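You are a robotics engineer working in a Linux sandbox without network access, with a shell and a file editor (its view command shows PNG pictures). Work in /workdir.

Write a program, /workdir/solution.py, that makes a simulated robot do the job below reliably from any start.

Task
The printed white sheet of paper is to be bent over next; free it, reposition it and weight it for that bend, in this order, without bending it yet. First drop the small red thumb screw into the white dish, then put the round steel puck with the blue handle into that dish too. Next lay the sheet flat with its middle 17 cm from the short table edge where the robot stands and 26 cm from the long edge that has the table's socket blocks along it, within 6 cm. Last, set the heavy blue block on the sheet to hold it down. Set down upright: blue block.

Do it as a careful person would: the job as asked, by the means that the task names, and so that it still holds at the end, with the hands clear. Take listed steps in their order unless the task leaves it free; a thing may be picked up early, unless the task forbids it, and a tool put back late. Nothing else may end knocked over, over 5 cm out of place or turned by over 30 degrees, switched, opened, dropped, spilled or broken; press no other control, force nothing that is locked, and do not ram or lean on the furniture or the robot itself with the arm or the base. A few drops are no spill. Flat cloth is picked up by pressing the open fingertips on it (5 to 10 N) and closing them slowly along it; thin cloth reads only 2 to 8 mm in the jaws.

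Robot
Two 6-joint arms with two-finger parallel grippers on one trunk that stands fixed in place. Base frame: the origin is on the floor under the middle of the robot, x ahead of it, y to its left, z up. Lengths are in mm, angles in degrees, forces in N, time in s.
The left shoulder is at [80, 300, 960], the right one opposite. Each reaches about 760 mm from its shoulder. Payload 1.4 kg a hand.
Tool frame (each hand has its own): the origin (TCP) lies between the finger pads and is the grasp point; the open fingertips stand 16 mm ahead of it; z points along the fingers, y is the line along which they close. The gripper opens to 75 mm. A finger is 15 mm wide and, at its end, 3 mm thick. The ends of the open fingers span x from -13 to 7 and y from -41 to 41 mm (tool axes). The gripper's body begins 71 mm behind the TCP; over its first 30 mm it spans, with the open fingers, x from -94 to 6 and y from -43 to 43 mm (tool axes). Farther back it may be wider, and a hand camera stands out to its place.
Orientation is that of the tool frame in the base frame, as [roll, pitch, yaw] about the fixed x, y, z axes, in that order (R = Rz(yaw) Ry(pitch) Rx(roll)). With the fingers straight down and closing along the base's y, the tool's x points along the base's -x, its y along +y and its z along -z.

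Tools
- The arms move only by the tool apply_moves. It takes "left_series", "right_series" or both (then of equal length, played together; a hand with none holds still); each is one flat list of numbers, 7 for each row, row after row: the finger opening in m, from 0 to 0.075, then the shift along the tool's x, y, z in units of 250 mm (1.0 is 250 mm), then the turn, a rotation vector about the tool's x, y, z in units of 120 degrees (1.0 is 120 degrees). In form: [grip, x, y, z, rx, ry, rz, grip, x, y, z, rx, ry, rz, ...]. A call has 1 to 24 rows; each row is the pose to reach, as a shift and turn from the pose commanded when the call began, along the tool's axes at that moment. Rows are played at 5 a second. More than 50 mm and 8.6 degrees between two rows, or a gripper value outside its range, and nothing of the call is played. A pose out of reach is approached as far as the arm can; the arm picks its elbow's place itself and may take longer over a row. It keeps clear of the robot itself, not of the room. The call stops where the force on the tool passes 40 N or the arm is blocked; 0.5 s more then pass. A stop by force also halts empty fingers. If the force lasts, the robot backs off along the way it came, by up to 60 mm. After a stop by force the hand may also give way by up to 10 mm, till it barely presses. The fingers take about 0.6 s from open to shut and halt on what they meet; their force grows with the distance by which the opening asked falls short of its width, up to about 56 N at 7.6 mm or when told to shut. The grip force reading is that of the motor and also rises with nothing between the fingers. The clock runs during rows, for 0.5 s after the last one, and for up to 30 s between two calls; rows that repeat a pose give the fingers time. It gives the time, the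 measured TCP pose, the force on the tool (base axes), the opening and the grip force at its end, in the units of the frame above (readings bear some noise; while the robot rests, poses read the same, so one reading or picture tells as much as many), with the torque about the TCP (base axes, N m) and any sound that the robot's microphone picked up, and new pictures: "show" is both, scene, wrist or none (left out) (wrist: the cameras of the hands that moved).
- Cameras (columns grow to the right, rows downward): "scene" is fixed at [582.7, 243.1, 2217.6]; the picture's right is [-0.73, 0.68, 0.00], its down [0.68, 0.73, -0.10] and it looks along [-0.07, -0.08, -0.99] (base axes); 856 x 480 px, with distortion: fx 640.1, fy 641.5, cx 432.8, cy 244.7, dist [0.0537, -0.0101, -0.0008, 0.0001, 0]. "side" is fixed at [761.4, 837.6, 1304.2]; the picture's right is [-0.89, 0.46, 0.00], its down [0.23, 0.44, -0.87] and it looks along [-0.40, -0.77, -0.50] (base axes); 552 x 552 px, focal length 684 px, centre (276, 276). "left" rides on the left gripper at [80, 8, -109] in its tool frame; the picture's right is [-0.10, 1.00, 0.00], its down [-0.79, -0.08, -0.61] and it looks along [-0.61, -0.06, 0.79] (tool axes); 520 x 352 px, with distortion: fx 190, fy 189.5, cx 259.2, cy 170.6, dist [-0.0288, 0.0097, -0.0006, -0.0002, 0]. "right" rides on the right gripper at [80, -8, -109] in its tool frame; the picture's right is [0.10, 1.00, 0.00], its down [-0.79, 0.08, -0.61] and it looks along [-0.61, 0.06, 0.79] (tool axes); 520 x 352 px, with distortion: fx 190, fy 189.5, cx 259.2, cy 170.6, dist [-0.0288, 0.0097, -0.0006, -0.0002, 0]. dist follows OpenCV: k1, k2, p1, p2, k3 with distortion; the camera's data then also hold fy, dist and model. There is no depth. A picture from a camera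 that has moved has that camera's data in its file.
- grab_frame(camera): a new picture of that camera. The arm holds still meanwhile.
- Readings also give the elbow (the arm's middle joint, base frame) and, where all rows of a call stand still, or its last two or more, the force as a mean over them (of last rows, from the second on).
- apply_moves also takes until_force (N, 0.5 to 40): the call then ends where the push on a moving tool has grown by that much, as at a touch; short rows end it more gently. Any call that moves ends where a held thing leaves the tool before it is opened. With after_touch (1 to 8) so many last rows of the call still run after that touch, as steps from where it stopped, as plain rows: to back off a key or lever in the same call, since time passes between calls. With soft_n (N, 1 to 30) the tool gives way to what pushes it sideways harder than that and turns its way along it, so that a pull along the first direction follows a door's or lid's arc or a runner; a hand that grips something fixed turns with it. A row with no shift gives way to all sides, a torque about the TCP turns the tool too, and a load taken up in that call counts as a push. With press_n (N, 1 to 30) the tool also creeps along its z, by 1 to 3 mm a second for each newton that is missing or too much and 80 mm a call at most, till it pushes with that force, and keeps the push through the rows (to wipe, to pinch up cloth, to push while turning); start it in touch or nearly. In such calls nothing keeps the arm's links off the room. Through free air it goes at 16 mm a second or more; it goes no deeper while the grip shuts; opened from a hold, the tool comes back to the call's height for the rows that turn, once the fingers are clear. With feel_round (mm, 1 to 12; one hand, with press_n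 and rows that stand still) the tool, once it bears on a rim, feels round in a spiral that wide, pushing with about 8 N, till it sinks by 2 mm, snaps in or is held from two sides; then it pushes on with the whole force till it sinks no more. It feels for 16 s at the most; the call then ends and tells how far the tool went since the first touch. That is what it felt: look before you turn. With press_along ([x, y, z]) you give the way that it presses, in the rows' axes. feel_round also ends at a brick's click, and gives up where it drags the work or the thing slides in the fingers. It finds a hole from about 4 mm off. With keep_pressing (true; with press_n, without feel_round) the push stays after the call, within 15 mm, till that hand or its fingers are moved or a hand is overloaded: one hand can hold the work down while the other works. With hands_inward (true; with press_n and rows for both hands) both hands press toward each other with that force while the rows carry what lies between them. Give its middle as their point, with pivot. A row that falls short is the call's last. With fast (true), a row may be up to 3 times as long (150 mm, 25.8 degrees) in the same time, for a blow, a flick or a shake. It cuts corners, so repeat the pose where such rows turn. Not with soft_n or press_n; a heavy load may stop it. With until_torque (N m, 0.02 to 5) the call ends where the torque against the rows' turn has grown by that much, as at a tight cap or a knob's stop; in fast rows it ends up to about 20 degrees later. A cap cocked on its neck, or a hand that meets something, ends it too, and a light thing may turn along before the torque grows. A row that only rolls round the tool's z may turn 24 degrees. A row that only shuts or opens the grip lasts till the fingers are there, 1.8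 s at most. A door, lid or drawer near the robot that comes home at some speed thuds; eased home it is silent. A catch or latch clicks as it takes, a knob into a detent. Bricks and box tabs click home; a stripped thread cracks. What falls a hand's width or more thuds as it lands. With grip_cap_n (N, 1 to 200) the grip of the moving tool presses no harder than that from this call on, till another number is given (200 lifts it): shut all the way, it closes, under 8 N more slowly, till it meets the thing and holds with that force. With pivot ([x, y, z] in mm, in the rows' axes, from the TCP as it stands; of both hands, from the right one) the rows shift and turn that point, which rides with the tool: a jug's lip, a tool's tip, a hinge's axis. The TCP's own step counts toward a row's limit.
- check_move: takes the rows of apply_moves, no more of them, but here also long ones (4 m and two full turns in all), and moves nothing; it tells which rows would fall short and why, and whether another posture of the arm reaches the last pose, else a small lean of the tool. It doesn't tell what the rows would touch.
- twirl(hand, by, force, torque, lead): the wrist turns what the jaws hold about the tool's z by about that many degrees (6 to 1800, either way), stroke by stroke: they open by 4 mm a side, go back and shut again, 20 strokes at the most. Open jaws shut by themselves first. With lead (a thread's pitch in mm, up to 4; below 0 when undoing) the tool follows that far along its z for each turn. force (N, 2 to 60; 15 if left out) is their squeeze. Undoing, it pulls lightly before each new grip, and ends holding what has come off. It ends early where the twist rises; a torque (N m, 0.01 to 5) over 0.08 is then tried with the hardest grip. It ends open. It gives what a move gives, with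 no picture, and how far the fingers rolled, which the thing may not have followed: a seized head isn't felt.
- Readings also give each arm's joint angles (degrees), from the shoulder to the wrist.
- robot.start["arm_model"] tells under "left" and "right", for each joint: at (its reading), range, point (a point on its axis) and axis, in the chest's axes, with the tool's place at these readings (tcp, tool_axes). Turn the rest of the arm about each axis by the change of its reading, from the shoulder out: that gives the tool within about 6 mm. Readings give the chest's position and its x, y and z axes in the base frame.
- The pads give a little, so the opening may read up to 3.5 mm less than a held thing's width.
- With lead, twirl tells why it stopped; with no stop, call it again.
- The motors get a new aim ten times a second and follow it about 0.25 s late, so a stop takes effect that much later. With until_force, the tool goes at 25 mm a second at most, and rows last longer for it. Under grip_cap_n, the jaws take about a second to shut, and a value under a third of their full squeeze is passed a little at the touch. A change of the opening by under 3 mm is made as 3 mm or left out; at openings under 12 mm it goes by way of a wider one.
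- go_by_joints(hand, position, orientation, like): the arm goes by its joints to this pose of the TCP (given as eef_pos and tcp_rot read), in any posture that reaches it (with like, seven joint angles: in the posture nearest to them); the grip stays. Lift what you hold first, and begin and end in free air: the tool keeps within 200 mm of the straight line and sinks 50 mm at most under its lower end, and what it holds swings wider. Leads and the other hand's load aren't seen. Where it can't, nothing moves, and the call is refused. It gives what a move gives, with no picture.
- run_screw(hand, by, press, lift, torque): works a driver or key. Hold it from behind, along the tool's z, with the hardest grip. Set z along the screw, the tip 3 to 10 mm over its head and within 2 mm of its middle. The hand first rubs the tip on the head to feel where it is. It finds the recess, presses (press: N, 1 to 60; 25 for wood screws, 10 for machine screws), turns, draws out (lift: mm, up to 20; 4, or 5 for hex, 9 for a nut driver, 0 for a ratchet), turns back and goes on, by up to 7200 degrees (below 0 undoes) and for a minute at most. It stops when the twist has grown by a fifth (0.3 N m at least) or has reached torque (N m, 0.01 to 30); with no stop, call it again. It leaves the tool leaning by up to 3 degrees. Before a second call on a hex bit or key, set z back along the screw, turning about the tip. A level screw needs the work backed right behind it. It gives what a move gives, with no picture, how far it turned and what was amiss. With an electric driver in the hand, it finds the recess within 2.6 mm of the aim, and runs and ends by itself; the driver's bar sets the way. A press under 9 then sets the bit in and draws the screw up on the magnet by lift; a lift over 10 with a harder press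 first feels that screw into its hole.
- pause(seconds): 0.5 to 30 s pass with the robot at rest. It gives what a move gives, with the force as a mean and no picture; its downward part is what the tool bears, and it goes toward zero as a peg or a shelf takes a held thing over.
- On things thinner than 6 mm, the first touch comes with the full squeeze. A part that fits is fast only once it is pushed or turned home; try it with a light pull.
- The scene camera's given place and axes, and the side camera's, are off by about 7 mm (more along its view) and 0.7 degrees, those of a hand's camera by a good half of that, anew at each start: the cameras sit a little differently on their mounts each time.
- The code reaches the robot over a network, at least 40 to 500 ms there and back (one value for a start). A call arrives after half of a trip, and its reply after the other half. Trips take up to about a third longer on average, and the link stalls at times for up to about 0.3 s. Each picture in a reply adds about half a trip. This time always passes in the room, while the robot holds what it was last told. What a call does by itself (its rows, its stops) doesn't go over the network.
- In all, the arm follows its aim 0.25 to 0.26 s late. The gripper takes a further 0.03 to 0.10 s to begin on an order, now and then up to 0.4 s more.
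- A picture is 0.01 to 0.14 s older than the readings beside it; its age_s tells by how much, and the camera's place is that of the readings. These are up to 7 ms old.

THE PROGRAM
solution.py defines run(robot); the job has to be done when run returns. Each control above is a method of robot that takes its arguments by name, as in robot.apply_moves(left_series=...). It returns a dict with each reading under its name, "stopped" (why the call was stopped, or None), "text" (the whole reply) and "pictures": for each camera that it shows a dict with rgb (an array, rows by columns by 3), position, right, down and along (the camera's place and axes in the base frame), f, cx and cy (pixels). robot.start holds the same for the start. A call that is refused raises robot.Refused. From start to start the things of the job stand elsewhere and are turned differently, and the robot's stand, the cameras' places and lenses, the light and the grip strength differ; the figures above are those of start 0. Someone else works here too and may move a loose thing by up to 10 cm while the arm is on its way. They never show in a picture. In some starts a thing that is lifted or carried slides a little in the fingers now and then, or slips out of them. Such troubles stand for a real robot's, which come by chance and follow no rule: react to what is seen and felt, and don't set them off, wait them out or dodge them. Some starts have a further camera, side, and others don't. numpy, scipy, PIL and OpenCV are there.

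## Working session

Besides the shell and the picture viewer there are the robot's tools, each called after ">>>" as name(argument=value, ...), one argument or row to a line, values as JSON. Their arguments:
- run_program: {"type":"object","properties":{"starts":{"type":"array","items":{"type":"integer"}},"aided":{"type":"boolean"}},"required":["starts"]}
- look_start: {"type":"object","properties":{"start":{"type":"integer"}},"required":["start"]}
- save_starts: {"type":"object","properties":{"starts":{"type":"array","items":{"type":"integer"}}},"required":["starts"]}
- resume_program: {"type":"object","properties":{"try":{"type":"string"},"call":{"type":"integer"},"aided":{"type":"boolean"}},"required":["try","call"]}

Start 0 reads:
time_s: 0.0
left_eef_pos: [392.5, 298.0, 891.4]
left_tcp_rot: [-179.7, -1.1, 179.6]
left_wrist_force: [0.1, 0.3, -0.2]
left_moment: [0.01, -0.03, 0.03]
left_finger_gap: 75.1
left_finger_force: 0.1
left_joint angles: [0.2, 26.4, 0.0, 92.5, 62.2, 89.7, -0.2]
left_elbow: [196.9, 298.9, 1196.1]
right_eef_pos: [396.4, -303.4, 884.3]
right_tcp_rot: [-179.6, -0.1, 180.0]
right_wrist_force: [-0.1, 0.1, -0.3]
right_moment: [0.02, 0.0, 0.01]
right_finger_gap: 75.1
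right_finger_force: 0.1
right_joint angles: [-0.3, 26.8, 0.0, 93.4, 59.9, 90.4, -0.3]
right_elbow: [199.0, -300.9, 1196.0]
chest position: [-0.0, 0.1, 960.1]
chest axes: [[1.0, 0.0, 0.0], [0.0, 1.0, 0.0], [0.0, 0.0, 1.0]]
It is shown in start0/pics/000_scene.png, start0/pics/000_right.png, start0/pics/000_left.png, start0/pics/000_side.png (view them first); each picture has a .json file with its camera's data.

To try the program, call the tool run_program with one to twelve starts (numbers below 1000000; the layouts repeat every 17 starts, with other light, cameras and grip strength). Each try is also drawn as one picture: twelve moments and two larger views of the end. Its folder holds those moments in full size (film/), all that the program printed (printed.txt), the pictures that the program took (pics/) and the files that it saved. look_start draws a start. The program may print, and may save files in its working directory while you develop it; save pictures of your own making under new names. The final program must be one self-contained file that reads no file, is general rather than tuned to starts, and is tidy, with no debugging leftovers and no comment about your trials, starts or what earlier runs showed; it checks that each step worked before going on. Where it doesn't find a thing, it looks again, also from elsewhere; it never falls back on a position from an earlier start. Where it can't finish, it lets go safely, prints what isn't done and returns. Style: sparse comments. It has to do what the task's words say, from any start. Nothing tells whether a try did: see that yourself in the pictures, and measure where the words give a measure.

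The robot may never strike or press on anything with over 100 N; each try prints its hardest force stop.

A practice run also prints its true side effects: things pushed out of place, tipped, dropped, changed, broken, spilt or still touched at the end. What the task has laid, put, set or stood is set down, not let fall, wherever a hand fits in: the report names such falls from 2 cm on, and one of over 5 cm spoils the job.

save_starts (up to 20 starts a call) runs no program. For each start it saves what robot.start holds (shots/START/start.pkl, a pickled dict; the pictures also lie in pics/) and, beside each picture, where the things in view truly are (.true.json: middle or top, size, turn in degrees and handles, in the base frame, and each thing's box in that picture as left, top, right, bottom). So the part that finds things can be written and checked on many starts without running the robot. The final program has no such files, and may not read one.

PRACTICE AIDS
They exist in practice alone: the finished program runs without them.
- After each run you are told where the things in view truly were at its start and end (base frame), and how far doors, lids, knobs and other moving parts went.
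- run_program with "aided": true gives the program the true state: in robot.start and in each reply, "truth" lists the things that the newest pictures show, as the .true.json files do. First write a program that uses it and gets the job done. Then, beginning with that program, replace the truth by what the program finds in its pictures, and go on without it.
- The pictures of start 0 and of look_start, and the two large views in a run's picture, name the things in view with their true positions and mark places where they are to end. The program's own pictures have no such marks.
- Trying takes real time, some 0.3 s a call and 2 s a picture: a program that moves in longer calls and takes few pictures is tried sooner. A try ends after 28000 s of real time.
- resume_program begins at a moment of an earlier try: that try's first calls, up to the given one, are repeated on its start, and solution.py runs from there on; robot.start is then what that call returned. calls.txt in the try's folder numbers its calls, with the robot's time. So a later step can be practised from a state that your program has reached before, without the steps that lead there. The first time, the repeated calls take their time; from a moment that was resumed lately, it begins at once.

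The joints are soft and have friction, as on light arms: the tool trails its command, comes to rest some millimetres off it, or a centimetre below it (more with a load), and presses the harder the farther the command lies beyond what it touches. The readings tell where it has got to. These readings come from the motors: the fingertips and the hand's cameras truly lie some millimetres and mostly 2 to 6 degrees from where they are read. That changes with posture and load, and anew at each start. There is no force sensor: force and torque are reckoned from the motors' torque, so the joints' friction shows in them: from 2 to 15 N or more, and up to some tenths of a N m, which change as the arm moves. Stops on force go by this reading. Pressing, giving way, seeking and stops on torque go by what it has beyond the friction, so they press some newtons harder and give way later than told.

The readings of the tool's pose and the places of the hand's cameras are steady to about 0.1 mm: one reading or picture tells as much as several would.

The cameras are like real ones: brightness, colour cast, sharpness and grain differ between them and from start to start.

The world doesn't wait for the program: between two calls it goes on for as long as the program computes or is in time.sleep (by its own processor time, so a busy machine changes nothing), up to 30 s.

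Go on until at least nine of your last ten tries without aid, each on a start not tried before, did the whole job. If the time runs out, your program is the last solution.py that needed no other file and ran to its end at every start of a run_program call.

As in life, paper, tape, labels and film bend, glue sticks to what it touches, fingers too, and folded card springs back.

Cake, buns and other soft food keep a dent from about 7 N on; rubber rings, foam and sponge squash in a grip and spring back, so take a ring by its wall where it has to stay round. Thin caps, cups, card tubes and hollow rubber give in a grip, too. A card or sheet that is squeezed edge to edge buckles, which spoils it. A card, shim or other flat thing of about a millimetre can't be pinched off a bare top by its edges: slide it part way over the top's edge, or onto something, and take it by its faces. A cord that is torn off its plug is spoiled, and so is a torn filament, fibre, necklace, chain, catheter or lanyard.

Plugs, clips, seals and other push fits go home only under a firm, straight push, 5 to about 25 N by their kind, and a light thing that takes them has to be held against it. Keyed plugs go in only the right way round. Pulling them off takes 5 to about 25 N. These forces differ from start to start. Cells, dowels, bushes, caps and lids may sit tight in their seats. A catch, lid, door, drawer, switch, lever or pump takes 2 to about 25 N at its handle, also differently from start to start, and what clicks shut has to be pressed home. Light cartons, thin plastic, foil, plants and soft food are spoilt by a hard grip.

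```bash
cd /workdir; ls -laR . | head -50; cat start0/pics/*.json; nproc; free -g; python3 -c "import cv2, scipy, numpy; print(cv2.__version__, scipy.__version__, numpy.__version__)"; pip list 2>/dev/null
```

```text
.:
total 16
drwxr-xr-x  4 agent agent 4096 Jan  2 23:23 .
drwxr-xr-x 22 root  root  4096 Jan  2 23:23 ..
drwxr-xr-x  2 agent agent 4096 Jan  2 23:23 pics
drwxr-xr-x  3 agent agent 4096 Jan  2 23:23 start0

./pics:
total 8
drwxr-xr-x 2 agent agent 4096 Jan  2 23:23 .
drwxr-xr-x 4 agent agent 4096 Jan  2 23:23 ..

./start0:
total 12
drwxr-xr-x 3 agent agent 4096 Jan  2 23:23 .
drwxr-xr-x 4 agent agent 4096 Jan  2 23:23 ..
drwxr-xr-x 2 agent agent 4096 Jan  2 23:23 pics

./start0/pics:
total 1708
drwxr-xr-x 2 agent agent   4096 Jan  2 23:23 .
drwxr-xr-x 3 agent agent   4096 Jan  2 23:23 ..
-rw-r--r-- 1 agent agent    277 Jan  1  1970 000_left.json
-rw-r--r-- 1 agent agent 268993 Jan  1  1970 000_left.png
-rw-r--r-- 1 agent agent    276 Jan  1  1970 000_right.json
-rw-r--r-- 1 agent agent 279825 Jan  1  1970 000_right.png
-rw-r--r-- 1 agent agent    275 Jan  1  1970 000_scene.json
-rw-r--r-- 1 agent agent 634919 Jan  1  1970 000_scene.png
-rw-r--r-- 1 agent agent    195 Jan  1  1970 000_side.json
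-rw-r--r-- 1 agent agent 529905 Jan  1  1970 000_side.png
{"position": [315.6, 306.9, 1003.6], "right": [0.1033, 0.9946, -0.0068], "down": [0.7974, -0.0787, 0.5984], "along": [0.5946, -0.0672, -0.8012], "f": 190.0, "cx": 259.2, "cy": 170.6, "fy": 189.5, "dist": [-0.0288, 0.0097, -0.0006, -0.0002, 0], "model": "radial", "age_s": 0.02}{"position": [316.7, -310.3, 993.2], "right": [-0.0974, 0.9952, -0.0073], "down": [0.7874, 0.0816, 0.611], "along": [0.6087, 0.0538, -0.7916], "f": 190.0, "cx": 259.2, "cy": 170.6, "fy": 189.5, "dist": [-0.0288, 0.0097, -0.0006, -0.0002, 0], "model": "radial", "age_s": 0.037}{"position": [582.7, 243.1, 2217.6], "right": [-0.7319, 0.6814, 0.0], "down": [0.6778, 0.7279, -0.1034], "along": [-0.0704, -0.0757, -0.9946], "f": 640.1, "cx": 432.8, "cy": 244.7, "fy": 641.5, "dist": [0.0537, -0.0101, -0.0008, 0.0001, 0], "model": "radial", "age_s": 0.036}{"position": [761.4, 837.6, 1304.2], "right": [-0.8893, 0.4574, 0.0], "down": [0.2269, 0.4411, -0.8683], "along": [-0.3971, -0.7722, -0.496], "f": 684.1, "cx": 276.0, "cy": 276.0, "age_s": 0.023}2
               total        used        free      shared  buff/cache   available
Mem:               3           0           3           0           0           3
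Swap:              0           0           0
4.12.0 1.16.1 2.3.5
```

View /workdir/start0/pics/000_scene.png

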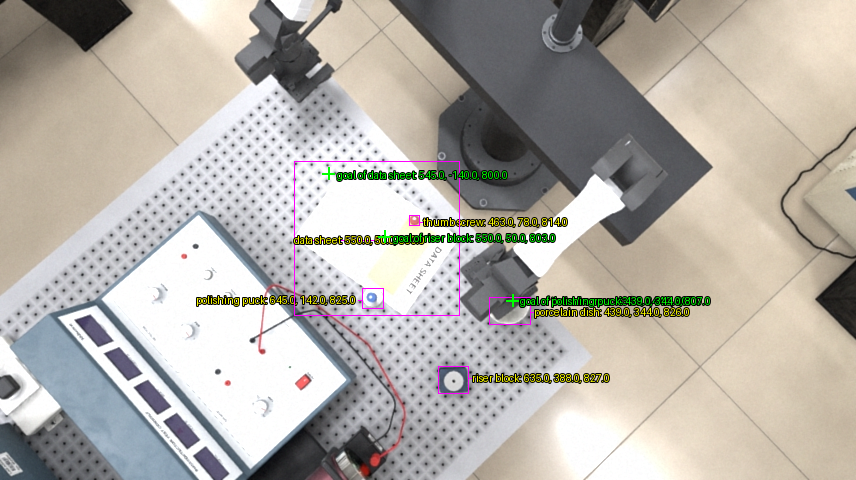

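View /workdir/start0/pics/000_right.png

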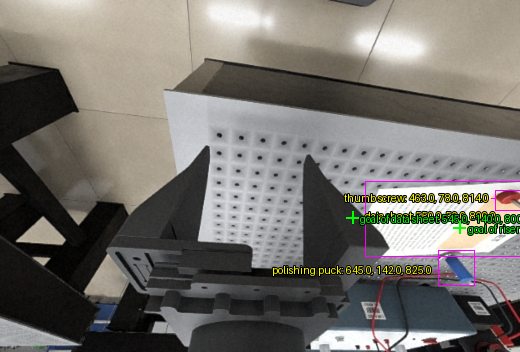

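View /workdir/start0/pics/000_left.png

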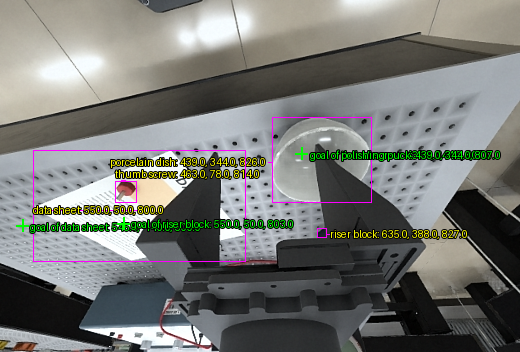

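View /workdir/start0/pics/000_side.png

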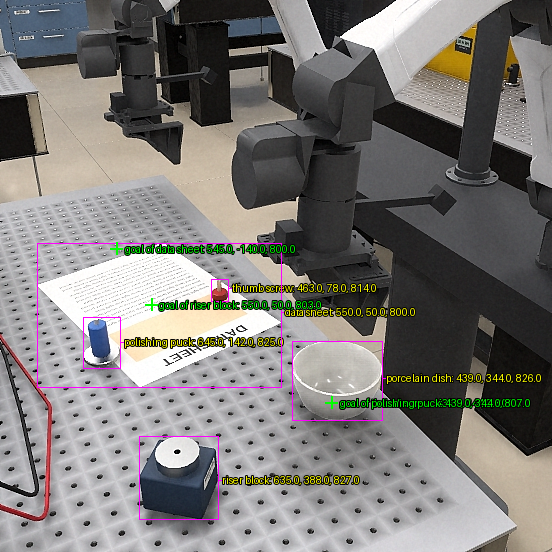

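>>> save_starts(
  starts=[0,1,2,3,4,5,6,7,8,9,10,11,12,13,14,15,16,17,18,19],
)

```text
shots/0: start.pkl, pics/000_scene.true.json, pics/000_right.true.json, pics/000_left.true.json, pics/000_side.true.json
shots/1: start.pkl, pics/000_scene.true.json, pics/000_right.true.json, pics/000_left.true.json, pics/000_side.true.json
shots/2: start.pkl, pics/000_scene.true.json, pics/000_right.true.json, pics/000_left.true.json, pics/000_side.true.json
shots/3: start.pkl, pics/000_scene.true.json, pics/000_right.true.json, pics/000_left.true.json, pics/000_side.true.json
shots/4: start.pkl, pics/000_scene.true.json, pics/000_right.true.json, pics/000_left.true.json, pics/000_side.true.json
shots/5: start.pkl, pics/000_scene.true.json, pics/000_right.true.json, pics/000_left.true.json, pics/000_side.true.json
shots/6: start.pkl, pics/000_scene.true.json, pics/000_right.true.json, pics/000_left.true.json, pics/000_side.true.json
shots/7: start.pkl, pics/000_scene.true.json, pics/000_right.true.json, pics/000_left.true.json, pics/000_side.true.json
shots/8: start.pkl, pics/000_scene.true.json, pics/000_right.true.json, pics/000_left.true.json, pics/000_side.true.json
shots/9: start.pkl, pics/000_scene.true.json, pics/000_right.true.json, pics/000_left.true.json, pics/000_side.true.json
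shots/10: start.pkl, pics/000_scene.true.json, pics/000_right.true.json, pics/000_left.true.json, pics/000_side.true.json
shots/11: start.pkl, pics/000_scene.true.json, pics/000_right.true.json, pics/000_left.true.json, pics/000_side.true.json
shots/12: start.pkl, pics/000_scene.true.json, pics/000_right.true.json, pics/000_left.true.json, pics/000_side.true.json
shots/13: start.pkl, pics/000_scene.true.json, pics/000_right.true.json, pics/000_left.true.json, pics/000_side.true.json
shots/14: start.pkl, pics/000_scene.true.json, pics/000_right.true.json, pics/000_left.true.json, pics/000_side.true.json
shots/15: start.pkl, pics/000_scene.true.json, pics/000_right.true.json, pics/000_left.true.json, pics/000_side.true.json
shots/16: start.pkl, pics/000_scene.true.json, pics/000_right.true.json, pics/000_left.true.json, pics/000_side.true.json
shots/17: start.pkl, pics/000_scene.true.json, pics/000_right.true.json, pics/000_left.true.json, pics/000_side.true.json
shots/18: start.pkl, pics/000_scene.true.json, pics/000_right.true.json, pics/000_left.true.json, pics/000_side.true.json
shots/19: start.pkl, pics/000_scene.true.json, pics/000_right.true.json, pics/000_left.true.json, pics/000_side.true.json
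```

```bash
cd /workdir; ls shots/0 shots/0/pics; cat shots/0/pics/000_scene.true.json; echo; python3 -c "
import pickle
d=pickle.load(open('shots/0/start.pkl','rb'))
for k,v in d.items():
    if k=='pictures':
        for c,p in v.items():
            print(c,{a:(b.shape if a=='rgb' else b) for a,b in p.items()})
    else: print(k,repr(v))
"
```

```text
shots/0:
pics
start.pkl

shots/0/pics:
000_left.json
000_left.png
000_left.true.json
000_right.json
000_right.png
000_right.true.json
000_scene.json
000_scene.png
000_scene.true.json
000_side.json
000_side.png
000_side.true.json
{"time_s": 0.0, "things": [{"name": "thumb screw", "centre": [463.0, 78.0, 814.0], "size": [22.0, 22.0, 28.0], "yaw": 105.0, "tilt": 0, "foot_top_z": [800.0, 828.0], "box": [409, 215, 419, 225]}, {"name": "porcelain dish", "centre": [439.0, 344.0, 826.0], "size": [96.0, 94.0, 52.0], "yaw": 111.0, "tilt": 0, "foot_top_z": [800.0, 852.0], "box": [489, 297, 530, 324]}, {"name": "polishing puck", "centre": [645.0, 142.0, 825.0], "size": [44.0, 43.0, 50.0], "yaw": -9.0, "tilt": 0, "foot_top_z": [800.0, 850.0], "box": [362, 288, 383, 308]}, {"name": "data sheet", "centre": [550.0, 50.0, 800.0], "corners": [[622.0, 217.0, 800.0], [416.0, 173.0, 800.0], [478.0, -117.0, 800.0], [684.0, -73.0, 800.0]], "top_z": 801.0, "own_corners": [[478.0, -117.0, 800.0], [684.0, -73.0, 800.0], [622.0, 217.0, 800.0], [416.0, 173.0, 800.0]], "lies_open": 1.0, "box": [294, 161, 459, 315]}, {"name": "riser block", "centre": [635.0, 388.0, 827.0], "size": [50.0, 58.0, 55.0], "yaw": -130.0, "tilt": 0, "foot_top_z": [800.0, 855.0], "box": [438, 366, 468, 393]}]}
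stopped None
text 'time_s: 0.0\nleft_eef_pos: [392.5, 298.0, 891.4]\nleft_tcp_rot: [-179.7, -1.1, 179.6]\nleft_wrist_force: [0.1, 0.3, -0.2]\nleft_moment: [0.01, -0.03, 0.03]\nleft_finger_gap: 75.1\nleft_finger_force: 0.1\nleft_joint angles: [0.2, 26.4, 0.0, 92.5, 62.2, 89.7, -0.2]\nleft_elbow: [196.9, 298.9, 1196.1]\nright_eef_pos: [396.4, -303.4, 884.3]\nright_tcp_rot: [-179.6, -0.1, 180.0]\nright_wrist_force: [-0.1, 0.1, -0.3]\nright_moment: [0.02, 0.0, 0.01]\nright_finger_gap: 75.1\nright_finger_force: 0.1\nright_joint angles: [-0.3, 26.8, 0.0, 93.4, 59.9, 90.4, -0.3]\nright_elbow: [199.0, -300.9, 1196.0]\nchest position: [-0.0, 0.1, 960.1]\nchest axes: [[1.0, 0.0, 0.0], [0.0, 1.0, 0.0], [0.0, 0.0, 1.0]]'
time_s 0.0
left_eef_pos [392.5, 298.0, 891.4]
left_tcp_rot [-179.7, -1.1, 179.6]
left_wrist_force [0.1, 0.3, -0.2]
left_moment [0.01, -0.03, 0.03]
left_finger_gap 75.1
left_finger_force 0.1
left_joint angles [0.2, 26.4, 0.0, 92.5, 62.2, 89.7, -0.2]
left_elbow [196.9, 298.9, 1196.1]
right_eef_pos [396.4, -303.4, 884.3]
right_tcp_rot [-179.6, -0.1, 180.0]
right_wrist_force [-0.1, 0.1, -0.3]
right_moment [0.02, 0.0, 0.01]
right_finger_gap 75.1
right_finger_force 0.1
right_joint angles [-0.3, 26.8, 0.0, 93.4, 59.9, 90.4, -0.3]
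right_elbow [199.0, -300.9, 1196.0]
chest position [-0.0, 0.1, 960.1]
chest axes [[1.0, 0.0, 0.0], [0.0, 1.0, 0.0], [0.0, 0.0, 1.0]]
scene {'position': array([ 582.7,  243.1, 2217.6]), 'right': array([-0.7319,  0.6814,  0.    ]), 'down': array([ 0.6778,  0.7279, -0.1034]), 'along': array([-0.0704, -0.0757, -0.9946]), 'f': 640.1, 'cx': 432.8, 'cy': 244.7, 'fy': 641.5, 'dist': array([ 0.0537, -0.0101, -0.0008,  0.0001,  0.    ]), 'model': 'radial', 'age_s': 0.036, 'rgb': (480, 856, 3)}
right {'position': array([ 316.7, -310.3,  993.2]), 'right': array([-0.0974,  0.9952, -0.0073]), 'down': array([0.7874, 0.0816, 0.611 ]), 'along': array([ 0.6087,  0.0538, -0.7916]), 'f': 190.0, 'cx': 259.2, 'cy': 170.6, 'fy': 189.5, 'dist': array([-0.0288,  0.0097, -0.0006, -0.0002,  0.    ]), 'model': 'radial', 'age_s': 0.037, 'rgb': (352, 520, 3)}
left {'position': array([ 315.6,  306.9, 1003.6]), 'right': array([ 0.1033,  0.9946, -0.0068]), 'down': array([ 0.7974, -0.0787,  0.5984]), 'along': array([ 0.5946, -0.0672, -0.8012]), 'f': 190.0, 'cx': 259.2, 'cy': 170.6, 'fy': 189.5, 'dist': array([-0.0288,  0.0097, -0.0006, -0.0002,  0.    ]), 'model': 'radial', 'age_s': 0.02, 'rgb': (352, 520, 3)}
side {'position': array([ 761.4,  837.6, 1304.2]), 'right': array([-0.8893,  0.4574,  0.    ]), 'down': array([ 0.2269,  0.4411, -0.8683]), 'along': array([-0.3971, -0.7722, -0.496 ]), 'f': 684.1, 'cx': 276.0, 'cy': 276.0, 'age_s': 0.023, 'rgb': (552, 552, 3)}
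arm_model {'left': {'at': [0.21, 26.39, 0.0, 92.47, 62.2, 89.69, -0.15], 'range': [[-148.0, 173.0], [-88.0, 118.0], [0.0, 0.0], [2.0, 175.0], [-88.0, 88.0], [2.0, 178.0], [-118.0, 118.0]], 'point': [[60.0, 300.0, -40.9], [80.0, 299.9, 0.0], [80.0, 299.9, 0.0], [197.4, 299.5, 236.5], [440.9, 298.6, 170.8], [479.0, 298.5, 96.0], [438.8, 298.4, 61.5]], 'axis': [[0.0, 0.0, -1.0], [0.0036, 1.0, 0.0], [0.0, 0.0, 0.0], [0.0036, 1.0, 0.0], [0.0036, 1.0, 0.0], [0.9998, -0.0036, -0.0186], [0.0186, 0.0053, 0.9998]], 'slides': [False, False, False, False, False, False, False], 'tcp': [392.4, 298.0, -68.7], 'tool_axes': [[-0.9998, 0.0062, 0.0186], [0.0061, 1.0, -0.0054], [-0.0186, -0.0053, -0.9998]]}, 'right': {'at': [-0.31, 26.78, 0.0, 93.41, 59.9, 90.44, -0.29], 'range': [[-148.0, 173.0], [-88.0, 118.0], [0.0, 0.0], [2.0, 175.0], [-88.0, 88.0], [2.0, 178.0], [-118.0, 118.0]], 'point': [[60.0, -300.0, -40.9], [80.0, -300.1, 0.0], [80.0, -300.1, 0.0], [198.9, -300.7, 235.7], [440.9, -302.0, 164.4], [480.3, -302.3, 90.3], [440.7, -302.3, 55.1]], 'axis': [[0.0, 0.0, 1.0], [0.0054, 1.0, 0.0], [0.0, 0.0, 0.0], [0.0054, 1.0, 0.0], [0.0054, 1.0, 0.0], [-1.0, 0.0054, 0.0014], [-0.0014, -0.0077, -1.0]], 'slides': [False, False, False, False, False, False, False], 'tcp': [396.5, -303.3, -75.8], 'tool_axes': [[-1.0, 0.0003, 0.0014], [0.0003, 1.0, -0.0077], [-0.0014, -0.0077, -1.0]]}}
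```

```bash
cd /workdir; mkdir -p view; python3 -c "
import pickle,cv2,numpy as np
ims=[]
for s in range(20):
    d=pickle.load(open(f'shots/{s}/start.pkl','rb'))
    im=d['pictures']['scene']['rgb'][:,:,::-1].copy()
    print(s,im.shape,list(d['pictures']),np.round(d['pictures']['scene']['position']),d['pictures']['scene']['f'],d['left_eef_pos'],d['right_eef_pos'],d.get('chest position'))
    cv2.putText(im,str(s),(10,30),0,1,(0,0,255),2)
    ims.append(cv2.resize(im,(856,480)))
for k in range(3):
    g=ims[6*k:6*k+6]
    cv2.imwrite(f'view/sc{k}.png',np.vstack([np.hstack(g[i:i+2]) for i in (0,2,4)]))
"
```

```text
0 (480, 856, 3) ['scene', 'right', 'left', 'side'] [ 583.  243. 2218.] 640.1 [392.5, 298.0, 891.4] [396.4, -303.4, 884.3] [-0.0, 0.1, 960.1]
1 (480, 856, 3) ['scene', 'right', 'left', 'side'] [ 572. -110. 1779.] 487.5 [396.9, 299.7, 885.4] [397.8, -301.1, 884.6] [-0.0, 0.1, 960.1]
2 (480, 856, 3) ['scene', 'right', 'left', 'side'] [   9.  -36. 2146.] 640.1 [398.0, 299.5, 886.0] [398.7, -296.8, 884.5] [0.1, 0.1, 960.0]
3 (480, 856, 3) ['scene', 'right', 'left', 'side'] [ 577. -221. 1789.] 559.8 [397.3, 301.1, 884.5] [397.0, -302.1, 884.1] [0.1, 0.2, 959.9]
4 (480, 856, 3) ['scene', 'right', 'left', 'side'] [ 284. -132. 1813.] 462.8 [400.3, 298.9, 899.3] [397.9, -303.2, 884.2] [0.1, -0.1, 960.3]
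5 (480, 856, 3) ['scene', 'right', 'left', 'side'] [ 289.   -5. 1842.] 599.0 [396.2, 298.9, 885.2] [397.6, -299.5, 884.5] [-0.0, -0.0, 960.0]
6 (480, 856, 3) ['scene', 'right', 'left', 'side'] [ 294. -149. 1811.] 442.1 [397.5, 299.9, 885.4] [397.5, -302.5, 884.5] [-0.1, -0.1, 960.1]
7 (480, 856, 3) ['scene', 'right', 'left', 'side'] [ 610. -257. 1736.] 461.9 [398.2, 299.8, 885.8] [396.9, -299.9, 884.4] [0.0, 0.0, 959.9]
8 (480, 856, 3) ['scene', 'right', 'left', 'side'] [ 451. -209. 1823.] 531.7 [398.4, 303.2, 885.7] [396.8, -299.5, 884.7] [-0.1, -0.1, 960.1]
9 (480, 856, 3) ['scene', 'right', 'left', 'side'] [ 256.  -57. 1817.] 518.2 [396.2, 300.6, 884.7] [397.0, -300.0, 884.5] [-0.1, -0.1, 960.0]
10 (480, 856, 3) ['scene', 'right', 'left', 'side'] [ 425. -307. 1718.] 533.7 [393.5, 299.3, 892.6] [398.6, -300.6, 884.0] [0.1, -0.0, 960.1]
11 (480, 856, 3) ['scene', 'right', 'left', 'side'] [ 738.   57. 1789.] 640.1 [398.0, 299.3, 884.4] [393.2, -299.6, 884.0] [-0.1, -0.2, 960.0]
12 (480, 856, 3) ['scene', 'right', 'left', 'side'] [ 456. -281. 1773.] 506.2 [396.8, 297.5, 884.7] [399.0, -303.3, 884.6] [-0.1, 0.1, 960.0]
13 (480, 856, 3) ['scene', 'right', 'left', 'side'] [ 378.   93. 1809.] 558.3 [397.1, 299.8, 885.6] [397.5, -300.4, 884.4] [0.1, -0.2, 960.2]
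14 (480, 856, 3) ['scene', 'right', 'left', 'side'] [ 506.  -10. 1827.] 543.4 [398.3, 298.0, 886.1] [398.3, -297.7, 884.9] [0.2, 0.1, 960.0]
15 (480, 856, 3) ['scene', 'right', 'left', 'side'] [ 354.  375. 2109.] 640.1 [399.1, 298.8, 884.2] [396.3, -303.0, 884.1] [0.1, -0.1, 960.1]
16 (480, 856, 3) ['scene', 'right', 'left', 'side'] [ 277.   51. 1808.] 640.1 [397.5, 298.8, 885.2] [396.7, -303.1, 884.3] [-0.1, -0.0, 960.1]
17 (480, 856, 3) ['scene', 'right', 'left', 'side'] [ 608.  318. 1834.] 512.2 [392.4, 298.8, 890.0] [396.6, -299.9, 884.1] [-0.1, 0.2, 960.0]
18 (480, 856, 3) ['scene', 'right', 'left', 'side'] [ 588. -203. 1752.] 493.1 [397.1, 303.3, 885.5] [397.7, -301.0, 884.6] [0.2, -0.1, 959.8]
19 (480, 856, 3) ['scene', 'right', 'left', 'side'] [ 322. -117. 1852.] 421.4 [398.0, 298.4, 885.6] [398.7, -300.7, 884.4] [0.1, 0.1, 959.8]
```

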